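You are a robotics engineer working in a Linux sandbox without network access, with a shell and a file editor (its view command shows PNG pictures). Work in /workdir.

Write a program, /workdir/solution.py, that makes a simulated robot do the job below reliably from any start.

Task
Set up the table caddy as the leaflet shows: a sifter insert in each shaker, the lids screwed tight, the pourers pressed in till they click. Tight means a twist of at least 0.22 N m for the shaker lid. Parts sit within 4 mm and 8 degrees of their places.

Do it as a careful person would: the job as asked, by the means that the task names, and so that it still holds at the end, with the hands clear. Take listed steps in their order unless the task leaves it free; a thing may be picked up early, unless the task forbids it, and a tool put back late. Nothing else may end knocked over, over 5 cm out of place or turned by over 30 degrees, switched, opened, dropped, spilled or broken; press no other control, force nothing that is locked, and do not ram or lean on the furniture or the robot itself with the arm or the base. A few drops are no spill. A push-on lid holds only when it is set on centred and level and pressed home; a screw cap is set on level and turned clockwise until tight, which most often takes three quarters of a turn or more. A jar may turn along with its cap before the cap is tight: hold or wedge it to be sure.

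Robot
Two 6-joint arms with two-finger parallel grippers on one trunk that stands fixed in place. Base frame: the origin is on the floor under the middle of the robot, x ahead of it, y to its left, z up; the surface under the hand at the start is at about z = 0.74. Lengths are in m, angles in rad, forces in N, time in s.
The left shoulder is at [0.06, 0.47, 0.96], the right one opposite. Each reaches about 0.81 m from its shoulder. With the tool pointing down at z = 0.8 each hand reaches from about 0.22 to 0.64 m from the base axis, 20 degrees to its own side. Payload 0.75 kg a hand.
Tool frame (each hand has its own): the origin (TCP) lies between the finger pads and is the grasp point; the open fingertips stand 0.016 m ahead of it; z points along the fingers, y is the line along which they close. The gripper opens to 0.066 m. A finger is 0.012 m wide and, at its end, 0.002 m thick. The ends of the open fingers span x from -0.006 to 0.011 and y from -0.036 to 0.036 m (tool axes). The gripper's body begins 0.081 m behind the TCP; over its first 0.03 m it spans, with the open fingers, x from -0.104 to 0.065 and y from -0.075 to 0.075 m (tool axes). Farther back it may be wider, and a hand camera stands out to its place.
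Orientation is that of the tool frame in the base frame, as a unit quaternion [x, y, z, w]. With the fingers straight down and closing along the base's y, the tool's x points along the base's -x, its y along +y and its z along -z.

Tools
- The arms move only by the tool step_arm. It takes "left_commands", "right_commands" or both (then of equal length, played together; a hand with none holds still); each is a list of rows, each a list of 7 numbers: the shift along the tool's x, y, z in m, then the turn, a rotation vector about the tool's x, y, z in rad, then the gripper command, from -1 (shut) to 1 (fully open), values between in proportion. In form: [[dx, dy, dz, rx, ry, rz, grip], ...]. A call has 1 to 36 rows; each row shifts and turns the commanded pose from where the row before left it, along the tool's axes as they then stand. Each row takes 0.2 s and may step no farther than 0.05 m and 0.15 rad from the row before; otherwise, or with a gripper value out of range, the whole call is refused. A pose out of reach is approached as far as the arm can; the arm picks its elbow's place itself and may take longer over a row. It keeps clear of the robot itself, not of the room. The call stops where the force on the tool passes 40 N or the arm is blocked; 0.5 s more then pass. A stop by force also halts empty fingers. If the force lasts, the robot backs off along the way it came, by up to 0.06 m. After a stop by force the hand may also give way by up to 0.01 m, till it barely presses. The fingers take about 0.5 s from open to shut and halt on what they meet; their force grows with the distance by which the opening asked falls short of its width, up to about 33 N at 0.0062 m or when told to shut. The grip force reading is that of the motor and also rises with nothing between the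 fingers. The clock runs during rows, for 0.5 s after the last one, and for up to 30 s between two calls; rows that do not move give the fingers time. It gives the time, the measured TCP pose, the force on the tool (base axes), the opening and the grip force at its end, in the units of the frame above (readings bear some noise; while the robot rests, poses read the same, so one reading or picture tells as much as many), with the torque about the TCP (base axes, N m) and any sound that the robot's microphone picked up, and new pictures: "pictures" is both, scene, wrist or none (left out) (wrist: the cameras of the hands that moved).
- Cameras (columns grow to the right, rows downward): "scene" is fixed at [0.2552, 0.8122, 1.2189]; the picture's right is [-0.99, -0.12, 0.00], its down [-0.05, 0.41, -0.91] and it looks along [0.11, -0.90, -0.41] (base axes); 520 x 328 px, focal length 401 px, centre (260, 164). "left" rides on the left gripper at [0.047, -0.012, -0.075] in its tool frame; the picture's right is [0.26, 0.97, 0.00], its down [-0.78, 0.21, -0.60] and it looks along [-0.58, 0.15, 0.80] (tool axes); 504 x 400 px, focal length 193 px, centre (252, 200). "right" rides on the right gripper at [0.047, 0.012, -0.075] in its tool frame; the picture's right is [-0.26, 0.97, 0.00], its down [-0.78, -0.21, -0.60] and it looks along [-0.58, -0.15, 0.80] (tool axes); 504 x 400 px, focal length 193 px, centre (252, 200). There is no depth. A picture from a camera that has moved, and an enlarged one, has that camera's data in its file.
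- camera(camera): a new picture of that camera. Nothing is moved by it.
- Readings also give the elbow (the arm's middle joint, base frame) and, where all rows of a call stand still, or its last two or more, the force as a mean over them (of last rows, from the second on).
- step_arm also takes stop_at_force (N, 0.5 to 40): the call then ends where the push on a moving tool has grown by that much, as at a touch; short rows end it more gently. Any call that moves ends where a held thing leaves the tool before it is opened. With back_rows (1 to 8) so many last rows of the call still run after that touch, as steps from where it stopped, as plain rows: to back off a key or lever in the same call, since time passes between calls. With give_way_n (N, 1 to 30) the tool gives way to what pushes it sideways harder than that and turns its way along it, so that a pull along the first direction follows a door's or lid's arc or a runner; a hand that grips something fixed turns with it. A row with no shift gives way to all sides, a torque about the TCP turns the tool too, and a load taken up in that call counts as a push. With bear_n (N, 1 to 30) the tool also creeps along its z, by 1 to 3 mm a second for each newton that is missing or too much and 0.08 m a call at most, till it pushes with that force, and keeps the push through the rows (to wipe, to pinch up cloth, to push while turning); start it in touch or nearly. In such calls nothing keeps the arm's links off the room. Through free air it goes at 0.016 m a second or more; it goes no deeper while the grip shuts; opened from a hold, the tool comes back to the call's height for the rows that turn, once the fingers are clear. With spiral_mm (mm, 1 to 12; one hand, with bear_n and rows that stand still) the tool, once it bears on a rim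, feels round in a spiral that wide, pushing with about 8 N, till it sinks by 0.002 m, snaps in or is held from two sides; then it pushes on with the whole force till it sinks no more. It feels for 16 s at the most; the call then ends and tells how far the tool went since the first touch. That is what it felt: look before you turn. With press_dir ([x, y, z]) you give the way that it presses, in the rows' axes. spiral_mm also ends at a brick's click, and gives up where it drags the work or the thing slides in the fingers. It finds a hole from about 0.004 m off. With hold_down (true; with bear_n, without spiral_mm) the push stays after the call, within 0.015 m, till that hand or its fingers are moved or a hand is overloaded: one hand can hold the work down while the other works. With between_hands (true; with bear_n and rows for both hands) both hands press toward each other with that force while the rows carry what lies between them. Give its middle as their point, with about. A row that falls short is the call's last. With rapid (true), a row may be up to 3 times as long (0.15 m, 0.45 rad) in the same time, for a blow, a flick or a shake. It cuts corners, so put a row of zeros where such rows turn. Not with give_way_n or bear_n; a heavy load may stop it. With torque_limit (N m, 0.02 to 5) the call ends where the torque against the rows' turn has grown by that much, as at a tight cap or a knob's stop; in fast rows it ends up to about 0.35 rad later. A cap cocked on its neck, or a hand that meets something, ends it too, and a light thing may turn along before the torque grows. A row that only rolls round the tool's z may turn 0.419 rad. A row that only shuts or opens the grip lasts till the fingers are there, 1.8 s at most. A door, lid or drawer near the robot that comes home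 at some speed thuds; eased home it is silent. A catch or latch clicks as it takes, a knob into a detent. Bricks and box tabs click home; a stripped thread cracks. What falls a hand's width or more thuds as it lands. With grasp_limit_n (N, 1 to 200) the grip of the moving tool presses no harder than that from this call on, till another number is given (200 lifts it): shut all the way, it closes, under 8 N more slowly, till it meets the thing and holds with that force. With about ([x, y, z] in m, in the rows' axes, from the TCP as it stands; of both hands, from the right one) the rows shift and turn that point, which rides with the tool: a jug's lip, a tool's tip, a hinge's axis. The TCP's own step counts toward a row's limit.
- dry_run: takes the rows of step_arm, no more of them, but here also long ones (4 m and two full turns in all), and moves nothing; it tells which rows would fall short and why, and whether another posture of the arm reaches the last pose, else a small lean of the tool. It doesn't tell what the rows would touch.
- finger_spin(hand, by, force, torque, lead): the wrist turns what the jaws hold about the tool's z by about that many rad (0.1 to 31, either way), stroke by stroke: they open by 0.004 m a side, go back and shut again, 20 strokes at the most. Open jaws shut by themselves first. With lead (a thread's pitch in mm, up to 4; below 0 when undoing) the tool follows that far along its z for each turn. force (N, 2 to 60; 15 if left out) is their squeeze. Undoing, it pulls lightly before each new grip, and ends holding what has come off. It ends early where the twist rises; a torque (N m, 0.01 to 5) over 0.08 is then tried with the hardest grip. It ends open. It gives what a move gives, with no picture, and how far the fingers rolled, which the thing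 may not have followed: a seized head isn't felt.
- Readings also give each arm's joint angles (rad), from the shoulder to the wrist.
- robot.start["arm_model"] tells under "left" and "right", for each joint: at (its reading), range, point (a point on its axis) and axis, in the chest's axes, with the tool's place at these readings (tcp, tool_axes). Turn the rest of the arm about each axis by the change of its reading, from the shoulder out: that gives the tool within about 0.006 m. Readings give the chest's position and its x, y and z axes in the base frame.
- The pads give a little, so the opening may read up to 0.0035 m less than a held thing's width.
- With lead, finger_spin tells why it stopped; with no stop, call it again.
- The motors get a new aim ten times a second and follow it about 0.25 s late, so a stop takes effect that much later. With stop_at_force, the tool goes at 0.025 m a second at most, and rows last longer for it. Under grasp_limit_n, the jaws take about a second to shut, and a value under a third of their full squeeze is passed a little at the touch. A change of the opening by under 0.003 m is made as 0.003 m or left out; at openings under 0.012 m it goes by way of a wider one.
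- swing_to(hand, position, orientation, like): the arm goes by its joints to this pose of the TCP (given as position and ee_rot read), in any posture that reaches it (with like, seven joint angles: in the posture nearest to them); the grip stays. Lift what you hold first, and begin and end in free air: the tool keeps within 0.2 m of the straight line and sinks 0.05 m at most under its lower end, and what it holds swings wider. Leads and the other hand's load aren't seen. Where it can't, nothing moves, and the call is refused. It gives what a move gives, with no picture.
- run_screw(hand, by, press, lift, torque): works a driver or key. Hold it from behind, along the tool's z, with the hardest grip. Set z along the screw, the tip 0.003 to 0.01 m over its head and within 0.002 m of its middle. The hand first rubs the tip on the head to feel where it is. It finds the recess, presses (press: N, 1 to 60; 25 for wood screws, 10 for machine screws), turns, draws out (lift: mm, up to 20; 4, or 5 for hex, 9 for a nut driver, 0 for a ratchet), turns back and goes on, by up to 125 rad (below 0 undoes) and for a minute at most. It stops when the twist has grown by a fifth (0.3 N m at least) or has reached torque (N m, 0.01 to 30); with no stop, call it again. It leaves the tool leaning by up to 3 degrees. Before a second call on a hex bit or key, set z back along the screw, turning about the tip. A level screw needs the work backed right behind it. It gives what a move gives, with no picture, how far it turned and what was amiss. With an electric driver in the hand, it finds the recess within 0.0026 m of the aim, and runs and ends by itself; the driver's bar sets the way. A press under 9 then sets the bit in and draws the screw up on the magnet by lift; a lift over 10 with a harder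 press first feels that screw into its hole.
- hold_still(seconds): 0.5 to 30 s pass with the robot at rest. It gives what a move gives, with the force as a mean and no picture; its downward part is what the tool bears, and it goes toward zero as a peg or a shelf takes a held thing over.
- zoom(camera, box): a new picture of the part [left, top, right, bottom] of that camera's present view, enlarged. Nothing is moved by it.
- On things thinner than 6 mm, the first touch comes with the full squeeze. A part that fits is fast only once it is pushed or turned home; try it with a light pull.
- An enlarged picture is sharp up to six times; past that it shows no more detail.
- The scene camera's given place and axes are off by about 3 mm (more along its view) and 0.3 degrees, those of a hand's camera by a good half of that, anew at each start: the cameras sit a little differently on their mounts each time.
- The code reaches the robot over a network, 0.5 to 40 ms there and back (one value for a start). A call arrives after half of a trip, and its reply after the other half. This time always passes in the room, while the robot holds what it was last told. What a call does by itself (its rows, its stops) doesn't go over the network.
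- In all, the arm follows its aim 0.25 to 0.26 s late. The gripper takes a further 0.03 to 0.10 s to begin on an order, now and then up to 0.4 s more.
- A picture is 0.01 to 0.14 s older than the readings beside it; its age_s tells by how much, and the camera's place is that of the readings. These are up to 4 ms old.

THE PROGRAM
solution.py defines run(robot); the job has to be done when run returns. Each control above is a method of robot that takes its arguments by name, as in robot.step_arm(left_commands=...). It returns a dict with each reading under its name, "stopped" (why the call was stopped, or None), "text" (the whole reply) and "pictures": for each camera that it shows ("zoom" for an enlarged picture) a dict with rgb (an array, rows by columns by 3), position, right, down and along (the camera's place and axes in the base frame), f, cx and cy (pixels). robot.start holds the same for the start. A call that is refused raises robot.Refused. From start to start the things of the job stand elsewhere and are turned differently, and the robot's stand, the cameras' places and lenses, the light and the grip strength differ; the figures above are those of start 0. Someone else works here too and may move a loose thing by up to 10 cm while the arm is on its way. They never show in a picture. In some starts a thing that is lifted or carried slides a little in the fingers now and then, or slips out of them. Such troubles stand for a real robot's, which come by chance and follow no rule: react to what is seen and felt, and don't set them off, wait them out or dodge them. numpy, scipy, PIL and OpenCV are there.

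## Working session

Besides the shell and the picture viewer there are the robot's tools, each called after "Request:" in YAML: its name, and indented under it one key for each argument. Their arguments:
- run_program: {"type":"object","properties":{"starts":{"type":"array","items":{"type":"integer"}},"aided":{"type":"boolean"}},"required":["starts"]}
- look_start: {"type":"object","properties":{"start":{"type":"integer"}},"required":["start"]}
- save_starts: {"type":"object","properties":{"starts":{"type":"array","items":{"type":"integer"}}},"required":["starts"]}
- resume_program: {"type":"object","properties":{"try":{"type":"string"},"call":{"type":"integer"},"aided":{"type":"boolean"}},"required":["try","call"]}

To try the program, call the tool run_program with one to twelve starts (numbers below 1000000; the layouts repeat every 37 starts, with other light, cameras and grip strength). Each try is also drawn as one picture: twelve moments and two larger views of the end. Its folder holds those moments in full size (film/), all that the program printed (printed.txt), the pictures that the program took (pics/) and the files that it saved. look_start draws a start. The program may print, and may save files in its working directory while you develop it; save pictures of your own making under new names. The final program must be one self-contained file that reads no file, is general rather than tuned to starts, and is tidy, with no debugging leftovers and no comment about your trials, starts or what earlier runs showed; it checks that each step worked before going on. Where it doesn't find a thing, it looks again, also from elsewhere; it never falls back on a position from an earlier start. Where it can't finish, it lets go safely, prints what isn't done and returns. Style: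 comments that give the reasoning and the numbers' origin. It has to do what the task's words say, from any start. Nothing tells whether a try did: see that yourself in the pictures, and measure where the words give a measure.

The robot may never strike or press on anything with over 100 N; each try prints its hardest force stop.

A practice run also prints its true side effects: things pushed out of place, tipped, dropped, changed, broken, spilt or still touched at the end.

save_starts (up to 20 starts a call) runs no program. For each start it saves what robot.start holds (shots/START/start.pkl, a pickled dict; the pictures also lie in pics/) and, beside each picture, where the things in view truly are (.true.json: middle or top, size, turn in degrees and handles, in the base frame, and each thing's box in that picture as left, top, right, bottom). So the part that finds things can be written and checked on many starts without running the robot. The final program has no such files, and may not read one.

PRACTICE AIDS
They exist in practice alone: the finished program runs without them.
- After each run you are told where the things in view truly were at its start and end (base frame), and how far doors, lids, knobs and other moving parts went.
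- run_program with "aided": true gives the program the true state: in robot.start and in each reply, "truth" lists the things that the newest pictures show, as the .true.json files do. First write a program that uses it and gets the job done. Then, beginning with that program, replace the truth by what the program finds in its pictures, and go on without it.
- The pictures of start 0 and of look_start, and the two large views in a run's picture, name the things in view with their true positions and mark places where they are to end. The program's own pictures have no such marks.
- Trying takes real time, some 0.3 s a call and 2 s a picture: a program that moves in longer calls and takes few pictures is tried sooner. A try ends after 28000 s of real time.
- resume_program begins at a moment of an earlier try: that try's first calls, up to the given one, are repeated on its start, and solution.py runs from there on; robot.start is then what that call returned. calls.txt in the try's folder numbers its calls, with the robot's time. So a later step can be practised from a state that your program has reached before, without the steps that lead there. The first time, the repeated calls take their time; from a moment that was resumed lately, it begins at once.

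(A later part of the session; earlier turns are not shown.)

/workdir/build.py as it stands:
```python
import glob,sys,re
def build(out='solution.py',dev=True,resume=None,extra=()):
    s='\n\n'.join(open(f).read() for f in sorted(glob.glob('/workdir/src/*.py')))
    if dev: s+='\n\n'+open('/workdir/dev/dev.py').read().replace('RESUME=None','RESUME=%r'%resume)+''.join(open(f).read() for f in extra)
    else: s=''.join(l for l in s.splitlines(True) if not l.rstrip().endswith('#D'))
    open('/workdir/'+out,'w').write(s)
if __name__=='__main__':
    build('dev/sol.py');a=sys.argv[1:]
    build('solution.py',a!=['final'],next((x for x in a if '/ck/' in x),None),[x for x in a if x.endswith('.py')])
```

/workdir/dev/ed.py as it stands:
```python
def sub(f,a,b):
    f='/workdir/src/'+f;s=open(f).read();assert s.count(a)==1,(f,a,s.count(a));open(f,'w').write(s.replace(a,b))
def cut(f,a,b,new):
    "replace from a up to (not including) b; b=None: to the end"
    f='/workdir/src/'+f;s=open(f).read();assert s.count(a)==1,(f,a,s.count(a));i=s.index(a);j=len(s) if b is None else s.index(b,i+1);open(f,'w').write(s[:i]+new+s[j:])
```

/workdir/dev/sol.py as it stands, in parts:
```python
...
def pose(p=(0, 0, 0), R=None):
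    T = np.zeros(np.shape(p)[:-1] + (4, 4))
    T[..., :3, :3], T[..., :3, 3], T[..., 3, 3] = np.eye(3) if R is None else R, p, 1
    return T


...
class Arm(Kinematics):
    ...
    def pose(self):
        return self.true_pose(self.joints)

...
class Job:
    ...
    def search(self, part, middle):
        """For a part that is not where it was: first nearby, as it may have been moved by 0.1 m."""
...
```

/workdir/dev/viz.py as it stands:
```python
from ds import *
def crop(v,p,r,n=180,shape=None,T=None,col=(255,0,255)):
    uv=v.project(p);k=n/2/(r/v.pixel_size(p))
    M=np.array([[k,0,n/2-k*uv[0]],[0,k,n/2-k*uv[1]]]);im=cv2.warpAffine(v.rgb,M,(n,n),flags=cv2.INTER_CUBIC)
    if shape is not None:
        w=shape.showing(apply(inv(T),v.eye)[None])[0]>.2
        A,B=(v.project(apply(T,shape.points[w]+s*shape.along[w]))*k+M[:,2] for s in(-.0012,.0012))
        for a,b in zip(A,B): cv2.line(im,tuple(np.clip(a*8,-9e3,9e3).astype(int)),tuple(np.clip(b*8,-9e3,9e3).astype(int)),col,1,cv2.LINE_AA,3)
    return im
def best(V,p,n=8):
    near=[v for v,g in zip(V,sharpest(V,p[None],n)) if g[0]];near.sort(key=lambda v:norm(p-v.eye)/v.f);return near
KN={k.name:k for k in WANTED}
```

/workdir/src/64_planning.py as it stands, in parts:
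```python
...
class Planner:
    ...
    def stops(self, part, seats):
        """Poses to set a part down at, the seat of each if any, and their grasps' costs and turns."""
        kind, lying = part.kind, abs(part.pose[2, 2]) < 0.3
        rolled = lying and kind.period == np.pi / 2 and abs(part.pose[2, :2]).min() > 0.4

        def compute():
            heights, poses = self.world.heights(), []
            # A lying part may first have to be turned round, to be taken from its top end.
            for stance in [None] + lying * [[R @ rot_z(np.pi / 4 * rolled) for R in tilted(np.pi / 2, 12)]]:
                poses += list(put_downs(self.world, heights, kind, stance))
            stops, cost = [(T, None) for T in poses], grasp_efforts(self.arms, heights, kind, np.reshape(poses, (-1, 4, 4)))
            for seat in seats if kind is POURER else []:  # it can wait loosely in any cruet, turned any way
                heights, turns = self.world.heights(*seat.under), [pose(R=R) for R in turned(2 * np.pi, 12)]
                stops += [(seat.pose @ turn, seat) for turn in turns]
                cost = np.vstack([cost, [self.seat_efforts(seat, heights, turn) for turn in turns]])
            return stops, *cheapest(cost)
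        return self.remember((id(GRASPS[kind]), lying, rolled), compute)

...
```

```bash
cd /workdir && cat src/70_job.py
```

```text
# ---------------------------------------------------------------- the job
# Where each hand looks from: x, y counted outward, z, then its yaw, lean and the lean's heading.
# All of them are 0.1 m or more above the tallest part, and show each spot from several sides.
SURVEY = [(0.46, 0.30, 1.03, -1.4, 0, 0), (0.44, 0.12, 0.99, -0.7, 0.2, 0.8), (0.33, 0.16, 1.05, 0, 0, 0),
          (0.27, 0.28, 1.0, 0, 0.5, 0), (0.33, 0.45, 1.0, -1.0, 0.5, -1.0), (0.45, 0.46, 1.0, -1.7, 0.4, -1.7),
          (0.55, 0.46, 1.0, -0.9, 0.5, -0.9), (0.52, 0.48, 1.02, 0, 0.3, 0), (0.56, 0.29, 1.0, 0, 0.45, 0),
          (0.48, 0.13, 1.0, 0, 0.4, 0), (0.52, 0.22, 1.0, 0.9, 0.45, 0.9), (0.36, 0.12, 1.0, 1.0, 0.5, 1.0),
          (0.33, 0.05, 0.98, 0.4, 0.4, 0.3), (0.42, 0.10, 0.99, 1.3, 0.25, 1.5), (0.47, 0.08, 0.98, 2.5, 0.45, 0.5),
          (0.63, 0.31, 1.0, 2.8, 0.3, 0.2)]
PARKING = (0.25, 0.48, 1.08)
TIGHT = 0.3  # N m; the 0.22 asked for, with a margin for the torque's reading
THREAD_PITCH, THREAD_LENGTH = 0.003, 0.006


class Mishap(Exception):
    """Something was not as planned. What has been learnt is in the world, to plan anew from."""


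class Job:
    def __init__(self, robot):
        self.arms = [Arm(robot, name) for name in ("left", "right")]
        self.world = None

    # -------- moving through free air

    def move(self, arm, goal):
        if arm.adrift:
            arm.swing(arm.goal)
        way = [(goal, 1.0)]
        if self.world:
            body = hand_points(max(arm.opening, arm.gap))
            if arm.load:
                body = np.vstack([body, apply(inv(arm.hold), body_points(arm.load.kind))])
            way = route(arm, self.world.heights(arm.load), arm.goal, goal, body)
        note("way", len(way), [s for _, s in way])  #D
        for T, speed in way:
            arm.travel(T, speed)

    def park(self, arm):
        T = side_pose(arm, *PARKING)
        if norm(between(arm.goal, T)) > 0.05:
            self.move(arm, T)

    def go(self, arm, goal):
        self.park(next(other for other in self.arms if other is not arm))
        self.move(arm, goal)

    # -------- finding things

    def wide_look(self, arm, T):
        """The whole picture, and its upper quarters enlarged: the fingers fill the lower ones."""
        arm.opening = FULL_GAP
        self.go(arm, T)
        arm.rest()
        return [arm.look(), arm.look((0, 0, 0.5, 0.5)), arm.look((0.5, 0, 1, 0.5))]

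    def survey(self):
        # The board lies to the right of the robot's middle, so the outer poses are shifted that way.
        return [view for arm in self.arms for x, y, *rest in SURVEY
                for view in self.wide_look(arm, side_pose(arm, x, y + 0.03 * arm.side * (y > 0.2), *rest))]

    def look_round(self, target, radius, count):
        views = []
        for arm, T in viewpoints(self.arms, self.world.heights(), target, count, 0.17 + 0.5 * radius):
            arm.opening = FULL_GAP
            self.go(arm, T)
            arm.rest()
            views.append(arm.look_at(target, radius))
        return views

    def get_to_know(self):
        views = self.survey()
        found = calibrate(views[::3], self.arms)
        if found is None:
            raise Mishap("the caddy is not to be seen")
        for view in views:
            view.T = view.true_pose()
        self.world = world = World(found[1], found[0])
        world.tray, world.leaflet = find_tray(views[::3], world), find_leaflet(views[::3], world)
        self.complete(views)
        world.holders = ([apply(p.pose, grid([-0.04, 0.04], [-0.011, 0.011], [0.012])) for p in world.of(CARD)]
                         + [apply(p.pose, level(ring(0.012, 8), 0.018)) for p in world.of(POURER)])

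    def complete(self, views):
        """Finds the parts that are lacking in a survey, with a closer look at faint sightings."""
        for match, kind, middle in find_parts(views, self.world)[:6]:
            if kind in self.world.lacking:
                note("faint", kind.name, match, middle)  #D
                find_parts(self.look_round(middle, 0.07, 3), self.world, middle, 0.03)
        note("found", len(self.world.parts), [k.name for k in self.world.lacking])  #D

    def search(self, part, middle):
        """For a part that is not where it was: first nearby, as it may have been moved by 0.1 m."""
        world = self.world
        world.parts.remove(part)
        middle = np.r_[middle[:2], BOARD_Z + 0.02]
        world.doubts = [level(ring(0.14) + middle[:2], BOARD_Z + part.kind.height)]
        views = [view for arm, T in viewpoints(self.arms, world.heights(), middle + UP * part.kind.height, 4)
                 for view in self.wide_look(arm, T)]
        world.doubts = []
        find_parts(views, world, middle, 0.16)
        if part.kind in world.lacking:
            self.complete(self.survey())

    # -------- close looks

    def confirm(self, arm, part, views=()):
        """Measures a part anew from close by."""
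        arm.rest()
        views = [*views, arm.look_at(part.middle, part.kind.radius + 0.012)]
        match, T = locate_part(self.world, part, views)
        note("confirm", part.kind.name, match, between(part.pose, T) * DEG)  #D
        if match < 0.6 * part.kind.sure:
            self.search(part, part.middle)
            raise Mishap(f"the {part.kind.name} has moved")
        part.pose = T
        return views

    def check_hold(self, arm):
        part = arm.load
        match, hold = locate_held(arm, arm.look_at(apply(arm.load_pose, part.kind.middle), part.kind.radius + 0.01))
        note("held", match, between(inv(arm.hold), inv(hold)) * DEG, arm.gap)  #D
        if match > 0.4 * part.kind.sure:
            arm.hold = hold
        part.pose = arm.load_pose

    def sight(self, arm, seat):
        """Measures the caddy anew. Returns a seat's mouth as it lies for this arm, and the view."""
        view = arm.look()
        match, T = locate_caddy(self.world, [view], seat.mouth[:3, 3])
        note("caddy", match, between(seat.mouth, T @ seat.local) * DEG)  #D
        if match > 0.25:
            self.world.move_caddy(T)
            return T @ seat.local
        return seat.mouth

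    # -------- taking and putting

    def fetch(self, leg):
        arm, part = leg.arm, leg.part
        arm.opening = opening_for(leg.width)
        self.go(arm, backed(part.pose @ leg.hold, STAND_OFF))
        views = self.confirm(arm, part)
        heights = self.world.heights(part, *(part.seat.under if part.seat else []))
        if not np.isfinite(effort(arm, heights, (part.pose @ leg.hold)[None], arm.opening, (0, 0.02, 0.045))):
            raise Mishap(f"the {part.kind.name} needs another grasp")
        arm.line(backed(part.pose @ leg.hold, 0.03), step=0.015)
        arm.trim()
        self.confirm(arm, part, views)
        T = part.pose @ leg.hold
        arm.line(backed(T, 0.012), step=0.008)
        arm.trim()
        arm.line(T, step=0.005)
        note("at", between(T, arm.pose) * DEG)  #D
        arm.grip(0)
        arm.rest()
        note("grip", arm.gap, leg.width, between(T, arm.pose) * DEG)  #D
        if not -0.0045 < arm.gap - leg.width < 0.003:
            part.failed.append(T)
            self.let_go(arm, leg.width)
            raise Mishap(f"the fingers missed the {part.kind.name}")
        arm.load, arm.hold, arm.width = part, leg.hold, leg.width
        part.seat, part.done = None, False
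        arm.line(shifted(T, UP * 0.028), step=0.007)  # out of a holder or a pocket, 0.02 m deep at most

    def let_go(self, arm, width):
        """The hand first stops pushing, so that it does not spring against the part as it opens."""
        arm.load = None
        arm.line(arm.pose)
        arm.grip(opening_for(width))
        T = arm.goal
        arm.line(backed(T, 0.015), step=0.008)
        arm.line(backed(T, STAND_OFF), step=0.02)

    def set_down(self, arm, goal):
        part = arm.load
        self.go(arm, shifted(goal, UP * 0.025) @ arm.hold)
        arm.trim()
        self.check_hold(arm)
        arm.line(shifted(goal, UP * 0.008) @ arm.hold, step=0.008)
        arm.trim()
        arm.line(shifted(goal, -UP * 0.002) @ arm.hold, step=0.004)
        note("down", between(goal, arm.load_pose) * DEG)  #D
        part.pose = shifted(goal, (arm.load_pose - goal)[:3, 3] * [1, 1, 0])
        self.let_go(arm, arm.width)
        self.confirm(arm, part)

    def ease_in(self, arm, seat, mouth):
        """Returns whether the part has gone in."""
        inside, dip, past = EASING[seat.kind][2:]
        way = np.sign(inside)

        def at(share, slide, rise, aside=0.0):
            return shifted(tipped(seat, arm, share, slide, rise, mouth), mouth[:3, 1] * aside) @ arm.hold

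        def offset():
            return (arm.load_pose - mouth)[:3, 3]

        arm.line(at(1, -inside, 0.006), step=0.006)
        arm.trim()
        arm.line(at(1, -inside, -dip), step=0.004)
        note(" dip", between(arm.goal, arm.pose) * DEG)  #D
        if seat.kind is CARD:  # its slot is too narrow to be sure of, so the corner feels across it
            for aside in (0.0015, -0.0015, 0.003, -0.003):
                if arm.pose[2, 3] - arm.goal[2, 3] < 0.002:
                    break
                arm.line(at(1, -inside, -dip, aside), step=0.001)
                note(" sweep", between(arm.goal, arm.pose) * DEG)  #D
        arm.line(at(1, way * past, -dip), step=0.002)
        arm.line(at(0, way * past * 0.6, -dip - 0.003), step=0.003)
        note(" up", offset() * 1e3)  #D
        # The wall has shown where the mouth is; the part goes down with a little play from it.
        mouth = shifted(mouth, offset() * [1, 1, 0] - low_side(seat, arm) * way * 0.0007)
        for depth in sorted({min(seat.depth, 0.011), seat.depth}):  # a part that is caught is not forced
            arm.line(shifted(mouth, -UP * depth) @ arm.hold, step=0.004)
            note(" in", offset() * 1e3, arm.reply[arm.name + "_ft_force"])  #D
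            if -offset()[2] < depth * 0.75 - 0.003:
                return False
        return True

    def click_home(self, arm):
        """A pourer snaps in at about 14 N."""
        T = arm.goal
        for force in (6, 12, 18, 24, 30):
            arm.press(T, force)
            note(" press", force, between(T, arm.pose) * DEG, arm.reply.get("heard"))  #D
            if arm.clicks:
                arm.press(T, force + 4)
                return True
        return False

    def put_in(self, arm, seat, goal):
        part, turn = arm.load, inv(seat.pose) @ goal
        for attempt in range(3):
            hover = tipped(seat, arm, rise=0.022, mouth=seat.mouth @ turn) @ arm.hold
            if attempt:
                arm.line(shifted(arm.goal, UP * 0.02), hover, step=0.008)
            else:
                self.go(arm, hover)
            arm.trim()
            arm.rest()
            self.check_hold(arm)
            arm.clicks = 0
            if self.ease_in(arm, seat, self.sight(arm, seat) @ turn):
                break
        else:
            arm.line(shifted(arm.goal, UP * 0.03), step=0.008)
            raise Mishap(f"the {part.kind.name} does not go in")
        # A pourer that only waits here is still turned wrongly, and stays loose.
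        home = part.kind is not POURER or (turn[0, 0] > 0.99 and self.click_home(arm))
        part.pose, part.seat = seat.pose @ turn, seat
        self.let_go(arm, arm.width)
        self.inspect(arm, part, home)

    def inspect(self, arm, part, home):
        arm.rest()
        turn = inv(part.seat.pose) @ part.pose
        part.pose = shifted(self.sight(arm, part.seat), -UP * part.seat.depth) @ turn
        match, error = seating_error(self.world, part, [arm.look_at(part.middle, part.kind.radius + 0.012)])
        note("SEATED", part.kind.name, part.seat.name, match, error * DEG)  #D
        part.pose = part.seat.pose @ turn
        part.done = home

    def tighten(self, lid):
        arm, holds = twist_plan(self.world, self.arms, lid)
        if arm is None:
            raise Mishap("no hand can turn the lid")
        stroke = (len(holds) - 1) * np.pi / 12
        note("twist", arm.name, stroke, holds[0, 2, 2])  #D
        arm.opening = LID_OPENING
        self.go(arm, backed(lid.pose @ holds[0], STAND_OFF))
        arm.rest()
        top = shifted(self.sight(arm, lid.seat), -UP * lid.seat.depth) @ inv(lid.seat.pose) @ lid.pose

        def at(angle, turned):
            sunk = min(THREAD_PITCH * turned / (2 * np.pi), THREAD_LENGTH)
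            return pose(top[:3, 3] - UP * sunk, rot_z(-angle) @ top[:3, :3]) @ holds[0]

        arm.line(backed(at(0, 0), 0.02), step=0.015)
        arm.trim()
        arm.line(at(0, 0), step=0.006)
        turned, stops = 0.0, 0
        while turned < 6 * np.pi and stops < 2:
            arm.trim()
            arm.grip(0)
            gap = arm.gap  #D
            try:
                arm.line(*[at(a, turned + a) for a in np.arange(1, 2 * len(holds) - 1) * np.pi / 24], torque_limit=TIGHT)
                stops = 0
            except Stopped:
                stops += 1
            angle = wrap(heading(at(0, 0)[:, 1]) - heading(arm.pose[:, 1]) - 1) + 1
            turned += angle
            note(" stroke", angle, turned, stops, gap, between(at(angle, turned), arm.pose) * DEG, arm.reply[arm.name + "_torque"][2], arm.reply["stopped"])  #D
            arm.grip(LID_OPENING)
            if turned < 6 * np.pi and stops < 2:
                arm.line(*[at(a, turned) for a in np.linspace(angle, 0, int(angle / 0.125) + 2)])
        arm.line(backed(arm.goal, STAND_OFF), step=0.015)
        lid.pose = shifted(lid.pose, -UP * THREAD_LENGTH)
        arm.rest()
        self.sight(arm, lid.seat)
        match, error = seating_error(self.world, lid, [arm.look_at(lid.middle, 0.04)])
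        note("TIGHT", turned, stops, match, error * DEG)  #D
        lid.tight = True

    # -------- the whole

    def recover(self):
        """Frees a hand that still holds something, or finds what it has lost."""
        for arm in self.arms:
            part = arm.load
            if part is None:
                continue
            arm.rest()
            if arm.gap < arm.width - min(0.005, arm.width * 0.7):
                middle, arm.load = apply(arm.load_pose, part.kind.middle), None
                self.search(part, middle)
                continue
            heights = self.world.heights(part)
            poses = put_downs(self.world, heights, part.kind, False)
            poses = np.vstack([poses @ pose(R=R) for R in turned(2 * np.pi, 12)])
            cost = effort(arm, heights, poses @ arm.hold, opening_for(arm.width), (0, 0.03, STAND_OFF))
            self.set_down(arm, poses[cost.argmin()])

    def advance(self, seats):
        """One move towards filling these seats. Returns False if there is none."""
        world = self.world
        loose = [s.occupant for s in seats if s.kind is LID and s.filled and not s.occupant.tight]
        if loose:
            self.tighten(loose[0])
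            return True
        leg = Planner(world, self.arms).next_leg([
            (part, seat) for seat in seats if not seat.filled and (seat.below is None or seat.below.filled)
            for part in world.of(seat.kind) if not part.done])
        if leg is None:
            return False
        note("LEG", leg.part.kind.name, leg.arm.name, leg.cost, leg.width, apply(leg.hold, UP * PAD)[2], np.arctan2(-leg.hold[2, 0], -leg.hold[2, 2]), leg.part.middle, leg.seat and leg.seat.name, leg.goal[:3, 3])  #D
        self.fetch(leg)
        if leg.seat:
            self.put_in(leg.arm, leg.seat, leg.goal)
        else:
            self.set_down(leg.arm, leg.goal)
        return True

    def work(self):
        if self.world is None:
            self.get_to_know()
        for seats in self.world.steps:
            for _ in range(4 * len(seats) + 4):
                try:
                    self.recover()
                    checkpoint(self)  #D
                    if not self.advance(seats):
                        break
                except (Mishap, Stopped) as trouble:
                    note("TROUBLE", repr(trouble))  #D
        for arm in self.arms:
            self.park(arm)
        print("Not done:", [(s.kind.name, s.name) for seats in self.world.steps for s in seats if not s.filled])


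def run(robot):
    Job(robot).work()
```

```bash
cd /workdir/dev && export OMP_NUM_THREADS=1 OPENBLAS_NUM_THREADS=1 && python3 - <<'E'
from ed import *
sub('64_planning.py',"kind, lying = part.kind, abs(part.pose[2, 2]) < 0.3","kind, lying = part.kind, bool(abs(part.pose[2, 2]) < 0.3)")
sub('64_planning.py',"rolled = lying and kind.period == np.pi / 2 and abs(part.pose[2, :2]).min() > 0.4","rolled = bool(lying and kind.period == np.pi / 2 and abs(part.pose[2, :2]).min() > 0.4)")
E
cd .. && python3 build.py && cd dev && (C=9 timeout 560 python3 tplan.py 40 45 46 57 61 62 64 65 73 > /tmp/a.txt 2>&1 & C=9 timeout 560 python3 tplan.py 2 7 12 33 13 22 23 24 6 16 4 10 > /tmp/b.txt 2>&1; wait); cat /tmp/a.txt /tmp/b.txt
```

```text
40 c 0.53 -0.02 0 20s SLIDEc[-38.   0.] 
   STUCK insert [0.702 0.256 0.755] take [ 2. inf] [ 0. inf] put [ 0.486 -0.124  0.833] [3. 0.] [0. 0.] oll:R18(w56,z56,l2.1)>_ oll:R10(w24,z113,l1.3)> vir:R18(w45,z18,l2.4)>_ vir:R9(w24,z113,l1.6)> por:R13(w24,z24,l-0.0)>
45 c 0.48 -0.08 102 23s sat:L10(w45,z44,l2.1)>_ tos:R12(w30,z35,l-1.6)>_ chl:R11(w56,z56,l2.2)>_
46 c 0.48 -0.07 0 13s sat:L12(w45,z32,l1.9)>_ chl:R12(w45,z18,l2.1)>_
57 c 0.44 -0.05 90 11s
61 c 0.53 -0.02 0 9s oll:R10(w45,z18,l2.2)>_ por:R13(w24,z24,l-0.0)>
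62 c 0.45 -0.03 -91 10s che:L11(w56,z44,l1.8)>_ vir:R10(w45,z73,l-2.1)>_
64 c 0.54 -0.07 0 14s tos:R11(w30,z35,l1.9)>_ oll:R11(w56,z56,l2.2)>_ por:R11(w24,z24,l0.8)>c
65 c 0.53 -0.12 0 12s chl:R13(w45,z56,l2.2)>_
73 c 0.47 -0.01 0 8s oll:R10(w45,z56,l2.1)>_ chl:R10(w45,z56,l2.1)>_ por:R10(w24,z24,l0.8)>c
2 c 0.45 0.03 85 9s sat:L11(w45,z44,l1.9)>_
7 c 0.50 -0.01 92 7s sat:L17(w45,z16,l2.4)>_ sat:L10(w38,z71,l-0.8)> 
   STUCK chilli oil [ 0.695 -0.546  0.768] take [inf inf] [inf  0.] put [0.464 0.016 0.762] [0. 0.] [0. 0.]
12 c 0.47 -0.11 85 11s SLIDEc[-35. -15.] 
   STUCK toothpicks [ 0.667 -0.379  0.785] take [inf  1.] [inf  0.] put [ 0.581 -0.098  0.762] [inf inf] [inf  0.]
33 c 0.54 -0.02 0 11s SLIDEc[-38.   0.] por:R13(w24,z24,l-0.0)>
13 c 0.53 -0.04 0 5s por:R11(w24,z24,l-0.0)>
22 c 0.46 -0.05 179 11s chl:R10(w45,z38,l-1.6)>_
23 c 0.53 -0.02 0 7s por:R12(w24,z24,l-0.0)>
24 c 0.53 -0.02 0 13s oll:R11(w45,z38,l2.2)>_ vir:R14(w45,z56,l2.2)>_ por:R12(w24,z24,l-0.0)>
6 c 0.50 -0.03 -178 14s che:L9(w56,z44,l1.9)>_
16 c 0.49 -0.04 -170 6s 
   STUCK chilli oil [ 0.714 -0.27   0.762] take [inf inf] [inf  0.] put [ 0.467 -0.075  0.762] [0. 0.] [0. 0.]
4 c 0.47 -0.02 0 3s 
   STUCK chilli oil [ 0.697 -0.235  0.762] take [inf inf] [inf  0.] put [0.505 0.015 0.762] [0. 0.] [0. 0.] por:R10(w24,z24,l0.8)>c
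10 c 0.53 -0.07 0 7s por:R9(w24,z24,l-0.0)>
```

```bash
cd /workdir/runs && ls | tail -20 | tr '\n' ' '; cat 037_*/log.txt | grep '!!' | cut -d' ' -f3- | sed 's/[0-9.]\+/N/g' | sort | uniq -c | sort -rn | head -12; python3 - <<'E'
import glob,re,collections,numpy as np
S=collections.defaultdict(list)
for f in glob.glob('037_*/log.txt'):
    k=None
    for l in open(f):
        w=l.split()
        if len(w)<3: continue
        if w[2]=='LEG': k=w[3]
        if w[2]=='held': S['held',k].append(float(w[3]))
        if w[2]=='caddy': S['caddy',''].append(float(w[3]))
        if w[2] in('SEATED','confirm'):
            m=re.search(r' ([0-9.e-]+) \[',l);S[w[2],w[3]].append(float(m.group(1)))
for k in sorted(S): print(k,len(S[k]),np.percentile(S[k],[0,5,25,50,100]).round(2))
E
```

```text
032_start5 033_start5 034_start37 034_start40 034_start45 034_start46 034_start51 034_start57 034_start61 034_start62 034_start64 034_start65 034_start71 034_start73 035_start5 036_start0 037_start46 037_start71 037_start73 038_start46      49 !! step_arm stopped in row N (left hand): the force on the tool passed its limit at N N (the readings are from after the stop); the commanded pose is now the measured one None
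      8 !! step_arm stopped in row N (right hand): the torque grew by the amount asked; the commanded pose is now the measured one None
      6 !! step_arm stopped in row N (left hand): the torque grew by the amount asked; the commanded pose is now the measured one None
      2 !! step_arm stopped in row N (right hand): the held thing left the tool; the commanded pose is now the measured one None
      2 !! step_arm stopped in row N (right hand): the force on the tool passed its limit at N N (the readings are from after the stop); the commanded pose is now the measured one None
      1 !! step_arm stopped in row N (left hand): the held thing left the tool; the commanded pose is now the measured one None
('SEATED', 'cheese') 3 [0.71 0.71 0.72 0.73 0.83]
('SEATED', 'chilli') 6 [0.63 0.63 0.66 0.75 0.77]
('SEATED', 'insert') 11 [0.69 0.71 0.76 0.79 0.88]
('SEATED', 'lid') 8 [0.71 0.72 0.74 0.76 0.83]
('SEATED', 'olive') 3 [0.54 0.54 0.56 0.57 0.61]
('SEATED', 'oregano') 3 [0.33 0.35 0.46 0.59 0.63]
('SEATED', 'salt') 3 [0.2  0.25 0.43 0.67 0.76]
('SEATED', 'toothpicks') 2 [0.52 0.52 0.53 0.54 0.56]
('SEATED', 'vinegar') 3 [0.7  0.7  0.71 0.73 0.73]
('caddy', '') 128 [0.18 0.43 0.61 0.69 0.91]
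('confirm', 'card') 18 [0. 0. 0. 0. 0.]
('confirm', 'cheese') 10 [0.54 0.55 0.58 0.72 0.8 ]
('confirm', 'chilli') 23 [0.29 0.44 0.51 0.58 0.73]
('confirm', 'insert') 37 [0.19 0.38 0.55 0.69 0.84]
('confirm', 'lid') 40 [0.73 0.77 0.86 0.88 0.93]
('confirm', 'olive') 22 [0.01 0.12 0.47 0.62 0.76]
('confirm', 'oregano') 6 [0.42 0.42 0.45 0.48 0.7 ]
('confirm', 'pourer') 92 [0.37 0.57 0.63 0.71 0.84]
('confirm', 'salt') 12 [0.55 0.56 0.58 0.6  0.78]
('confirm', 'toothpicks') 4 [0.36 0.36 0.39 0.46 0.54]
('confirm', 'vinegar') 9 [0.67 0.67 0.71 0.71 0.77]
('held', 'cheese') 4 [0.64 0.66 0.73 0.76 0.81]
('held', 'chilli') 10 [0.19 0.38 0.73 0.75 0.83]
('held', 'insert') 77 [0.12 0.22 0.35 0.36 0.76]
('held', 'lid') 18 [0.38 0.56 0.68 0.76 0.83]
('held', 'olive') 10 [0.35 0.38 0.47 0.58 0.75]
('held', 'oregano') 3 [0.61 0.61 0.62 0.63 0.69]
('held', 'salt') 9 [0.22 0.3  0.47 0.52 0.73]
('held', 'toothpicks') 2 [0.39 0.4  0.43 0.46 0.53]
('held', 'vinegar') 7 [0.61 0.63 0.67 0.73 0.75]
```

```bash
cd /workdir/runs && d=$(ls -d 037_* | head -1); grep -n -A14 'LEG lid' $d/log.txt | head -50 | cut -c1-170; grep -B3 -A3 'TIGHT' $d/log.txt | head -20 | cut -c1-200; grep -h TROUBLE 037_*/log.txt | cut -d' ' -f4- | sort | uniq -c | sort -rn
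```

```text
205:480 519 LEG lid left 0.04 0.046 0.012 0.3 [0.389 0.192 0.763] chilli flakes [0.431 0.034 0.835]
206-480 519 way 2 [0.4, 1.0]
207-485 532 confirm lid 0.8152 [1.8 0.1 -1.7 0.0 -0.0 -0.0]
208-488 534 confirm lid 0.8523 [-0.1 -0.0 0.5 -0.0 -0.0 -0.0]
209-490 536 at [0.4 -0.4 0.3 -0.1 0.1 -0.1]
210-492 539 grip 0.044 0.046 [2.4 -1.0 0.6 -0.2 -0.1 0.1]
211-493 540 way 2 [1.0, 1.0]
212-497 546 held 0.7778 [0.4 -0.3 -1.2 0.5 -1.7 -0.2] 0.044
213-498 546 caddy 0.7325 [1.4 0.6 1.0 -0.3 -0.1 -0.8]
214-500 548  dip [0.5 -0.4 -0.2 0.1 0.1 -0.1]
215-502 551  up [1.2 -1.0 -6.1]
216-503 552  in [0.8 -2.7 -6.6] [0.8, -0.5, 7.9]
217-509 556 caddy 0.6694 [0.0 0.2 1.5 -0.4 0.2 0.1]
218-510 556 SEATED lid chilli flakes 0.7102 [-0.0 -1.4 -3.2 2.5 -0.1 0.0]
219-510 556 ck cpu 26
--
235:547 668 LEG lid left 0.16 0.046 0.012 0.45 [0.288 0.152 0.762] oregano [0.431 -0.036 0.835]
236-548 669 way 1 [0.4]
237-552 684 confirm lid 0.7267 [-2.0 -0.4 -0.5 -0.0 0.0 -0.0]
238-555 687 confirm lid 0.7725 [0.2 0.2 0.5 -0.0 0.0 0.0]
239-557 690 at [-0.4 -1.4 -0.2 0.0 -0.0 -0.0]
240-559 692 grip 0.0439 0.046 [-0.9 -1.0 -0.8 -0.0 -0.0 -0.1]
241-560 693 way 2 [1.0, 1.0]
242-564 699 held 0.6768 [1.7 -0.4 -4.1 -0.0 1.6 0.0] 0.0439
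243-565 699 caddy 0.6537 [0.5 0.1 1.8 -0.3 0.2 0.6]
244-567 702  dip [0.1 0.2 -0.4 0.2 0.1 -0.1]
245-569 704  up [1.4 0.5 -5.8]
246-570 705  in [0.6 -0.9 -5.9] [-6.7, 7.7, 7.9]
247-576 710 caddy 0.6718 [0.1 1.3 2.0 -0.0 0.2 -0.5]
248-577 710 SEATED lid oregano 0.7252 [2.6 -1.0 -1.3 -5.5 2.6 0.0]
249-577 710 ck cpu 27
--
267:618 839 LEG lid right 0.2 0.046 0.012 -0 [0.325 -0.047 0.764] cheese [0.431 -0.106 0.835]
268-619 840 way 2 [1.0, 0.4]
269-624 851 confirm lid 0.8438 [0.5 0.2 -3.5 0.0 0.0 0.0]
270-627 854 confirm lid 0.8634 [0.2 -0.3 -0.6 -0.0 -0.0 0.0]
271-629 856 at [-0.3 0.4 0.4 0.0 -0.1 0.0]
272-631 858 grip 0.0438 0.046 [-0.8 0.2 -1.0 0.0 -0.0 0.0]
273-632 860 way 2 [0.4, 1.0]
274-636 868 held 0.3844 [-0.8 0.7 -1.9 0.3 -10.7 -0.0] 0.0438
275-637 868 caddy 0.6327 [-0.1 0.1 -0.7 0.1 -0.4 0.4]
276-639 871  dip [-0.6 0.5 -1.3 -0.0 0.2 0.0]
277-641 874  up [0.2 -1.2 -6.7]
278-642 875  in [1.1 1.1 -9.0] [2.6, 1.9, 7.6]
279-648 880 caddy 0.6639 [0.1 0.2 0.2 0.1 -0.2 -0.2]
280-649 880 SEATED lid cheese 0.8271 [-0.9 0.0 -3.1 0.8 -0.6 0.0]
281-649 880 ck cpu 28
--
297:685 986 LEG lid left 4.144 0.046 0.012 0.9 [0.321 0.344 0.763] salt [0.431 -0.175 0.835]
298-686 987 way 1 [1.0]
542 664 !! step_arm stopped in row 3 (left hand): the torque grew by the amount asked; the commanded pose is now the measured one None
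542 664  stroke 0.02582 12.87 2 0.0438 [-1.2 1.0 4.5 -1.1 -0.4 0.0] -0.1 stopped in row 3 (left hand): the torque grew by the amount asked; the commanded pose is now the measured one
546 668 caddy 0.7127 [0.6 0.0 1.4 -0.2 0.5 -0.1]
547 668 TIGHT 12.87 2 0.7179 [3.1 1.9 -2.0 -0.8 -1.3 -0.0]
547 668 ck cpu 27
547 668 LEG lid left 0.16 0.046 0.012 0.45 [0.288 0.152 0.762] oregano [0.431 -0.036 0.835]
548 669 way 1 [0.4]
--
613 835 !! step_arm stopped in row 3 (right hand): the torque grew by the amount asked; the commanded pose is now the measured one None
613 835  stroke 0.03382 15.16 2 0.0442 [-0.6 -2.2 4.4 0.4 -0.5 0.0] -0.11 stopped in row 3 (right hand): the torque grew by the amount asked; the commanded pose is now the measured one
617 839 caddy 0.5651 [0.4 0.2 2.7 -0.4 0.5 0.0]
618 839 TIGHT 15.16 2 0.7679 [-1.1 3.1 -2.6 1.9 0.7 -0.0]
618 839 ck cpu 28
618 839 LEG lid right 0.2 0.046 0.012 -0 [0.325 -0.047 0.764] cheese [0.431 -0.106 0.835]
619 840 way 2 [1.0, 0.4]
--
680 983 !! step_arm stopped in row 3 (right hand): the torque grew by the amount asked; the commanded pose is now the measured one None
680 983  stroke 0.01807 12.8 2 0.0444 [-1.0 -0.6 3.1 0.5 -0.3 0.0] -0.09 stopped in row 3 (right hand): the torque grew by the amount asked; the commanded pose is now the measured one
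684 986 caddy 0.6226 [-0.3 0.5 0.1 -0.2 -0.2 -0.0]
685 986 TIGHT 12.8 2 0.674 [-2.0 1.7 -2.9 0.5 1.4 0.0]
     44 Mishap('the fingers missed the pourer')
     18 Mishap('the card has moved')
      9 Stopped('stopped in row 3 (left hand): the force on the tool passed its limit at 46 N (the readings are from after the stop); the commanded pose is now the measured one')
      7 Stopped('stopped in row 3 (left hand): the force on the tool passed its limit at 47 N (the readings are from after the stop); the commanded pose is now the measured one')
      7 Stopped('stopped in row 3 (left hand): the force on the tool passed its limit at 44 N (the readings are from after the stop); the commanded pose is now the measured one')
      6 Stopped('stopped in row 3 (left hand): the force on the tool passed its limit at 43 N (the readings are from after the stop); the commanded pose is now the measured one')
      4 Stopped('stopped in row 3 (left hand): the force on the tool passed its limit at 42 N (the readings are from after the stop); the commanded pose is now the measured one')
      4 Stopped('stopped in row 2 (left hand): the force on the tool passed its limit at 48 N (the readings are from after the stop); the commanded pose is now the measured one')
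      4 Mishap('the pourer needs another grasp')
      4 Mishap('the insert does not go in')
      3 Stopped('stopped in row 3 (left hand): the force on the tool passed its limit at 45 N (the readings are from after the stop); the commanded pose is now the measured one')
      3 Mishap('the lid needs another grasp')
      2 Stopped('stopped in row 3 (left hand): the force on the tool passed its limit at 48 N (the readings are from after the stop); the commanded pose is now the measured one')
      2 Stopped('stopped in row 3 (left hand): the force on the tool passed its limit at 41 N (the readings are from after the stop); the commanded pose is now the measured one')
      2 Stopped('stopped in row 2 (left hand): the force on the tool passed its limit at 45 N (the readings are from after the stop); the commanded pose is now the measured one')
      2 Mishap('the olive oil has moved')
      1 Stopped('stopped in row 4 (left hand): the held thing left the tool; the commanded pose is now the measured one')
      1 Stopped('stopped in row 3 (right hand): the force on the tool passed its limit at 41 N (the readings are from after the stop); the commanded pose is now the measured one')
      1 Stopped('stopped in row 3 (left hand): the force on the tool passed its limit at 49 N (the readings are from after the stop); the commanded pose is now the measured one')
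      1 Stopped('stopped in row 2 (left hand): the force on the tool passed its limit at 50 N (the readings are from after the stop); the commanded pose is now the measured one')
      1 Stopped('stopped in row 2 (left hand): the force on the tool passed its limit at 46 N (the readings are from after the stop); the commanded pose is now the measured one')
      1 Stopped('stopped in row 1 (right hand): the force on the tool passed its limit at 45 N (the readings are from after the stop); the commanded pose is now the measured one')
      1 Mishap('the vinegar does not go in')
      1 Mishap('the salt does not go in')
      1 Mishap('the olive oil needs another grasp')
      1 Mishap('the olive oil does not go in')
      1 Mishap('the lid does not go in')
      1 Mishap('the insert has moved')
      1 Mishap('the fingers missed the insert')
      1 Mishap('the cheese needs another grasp')
```

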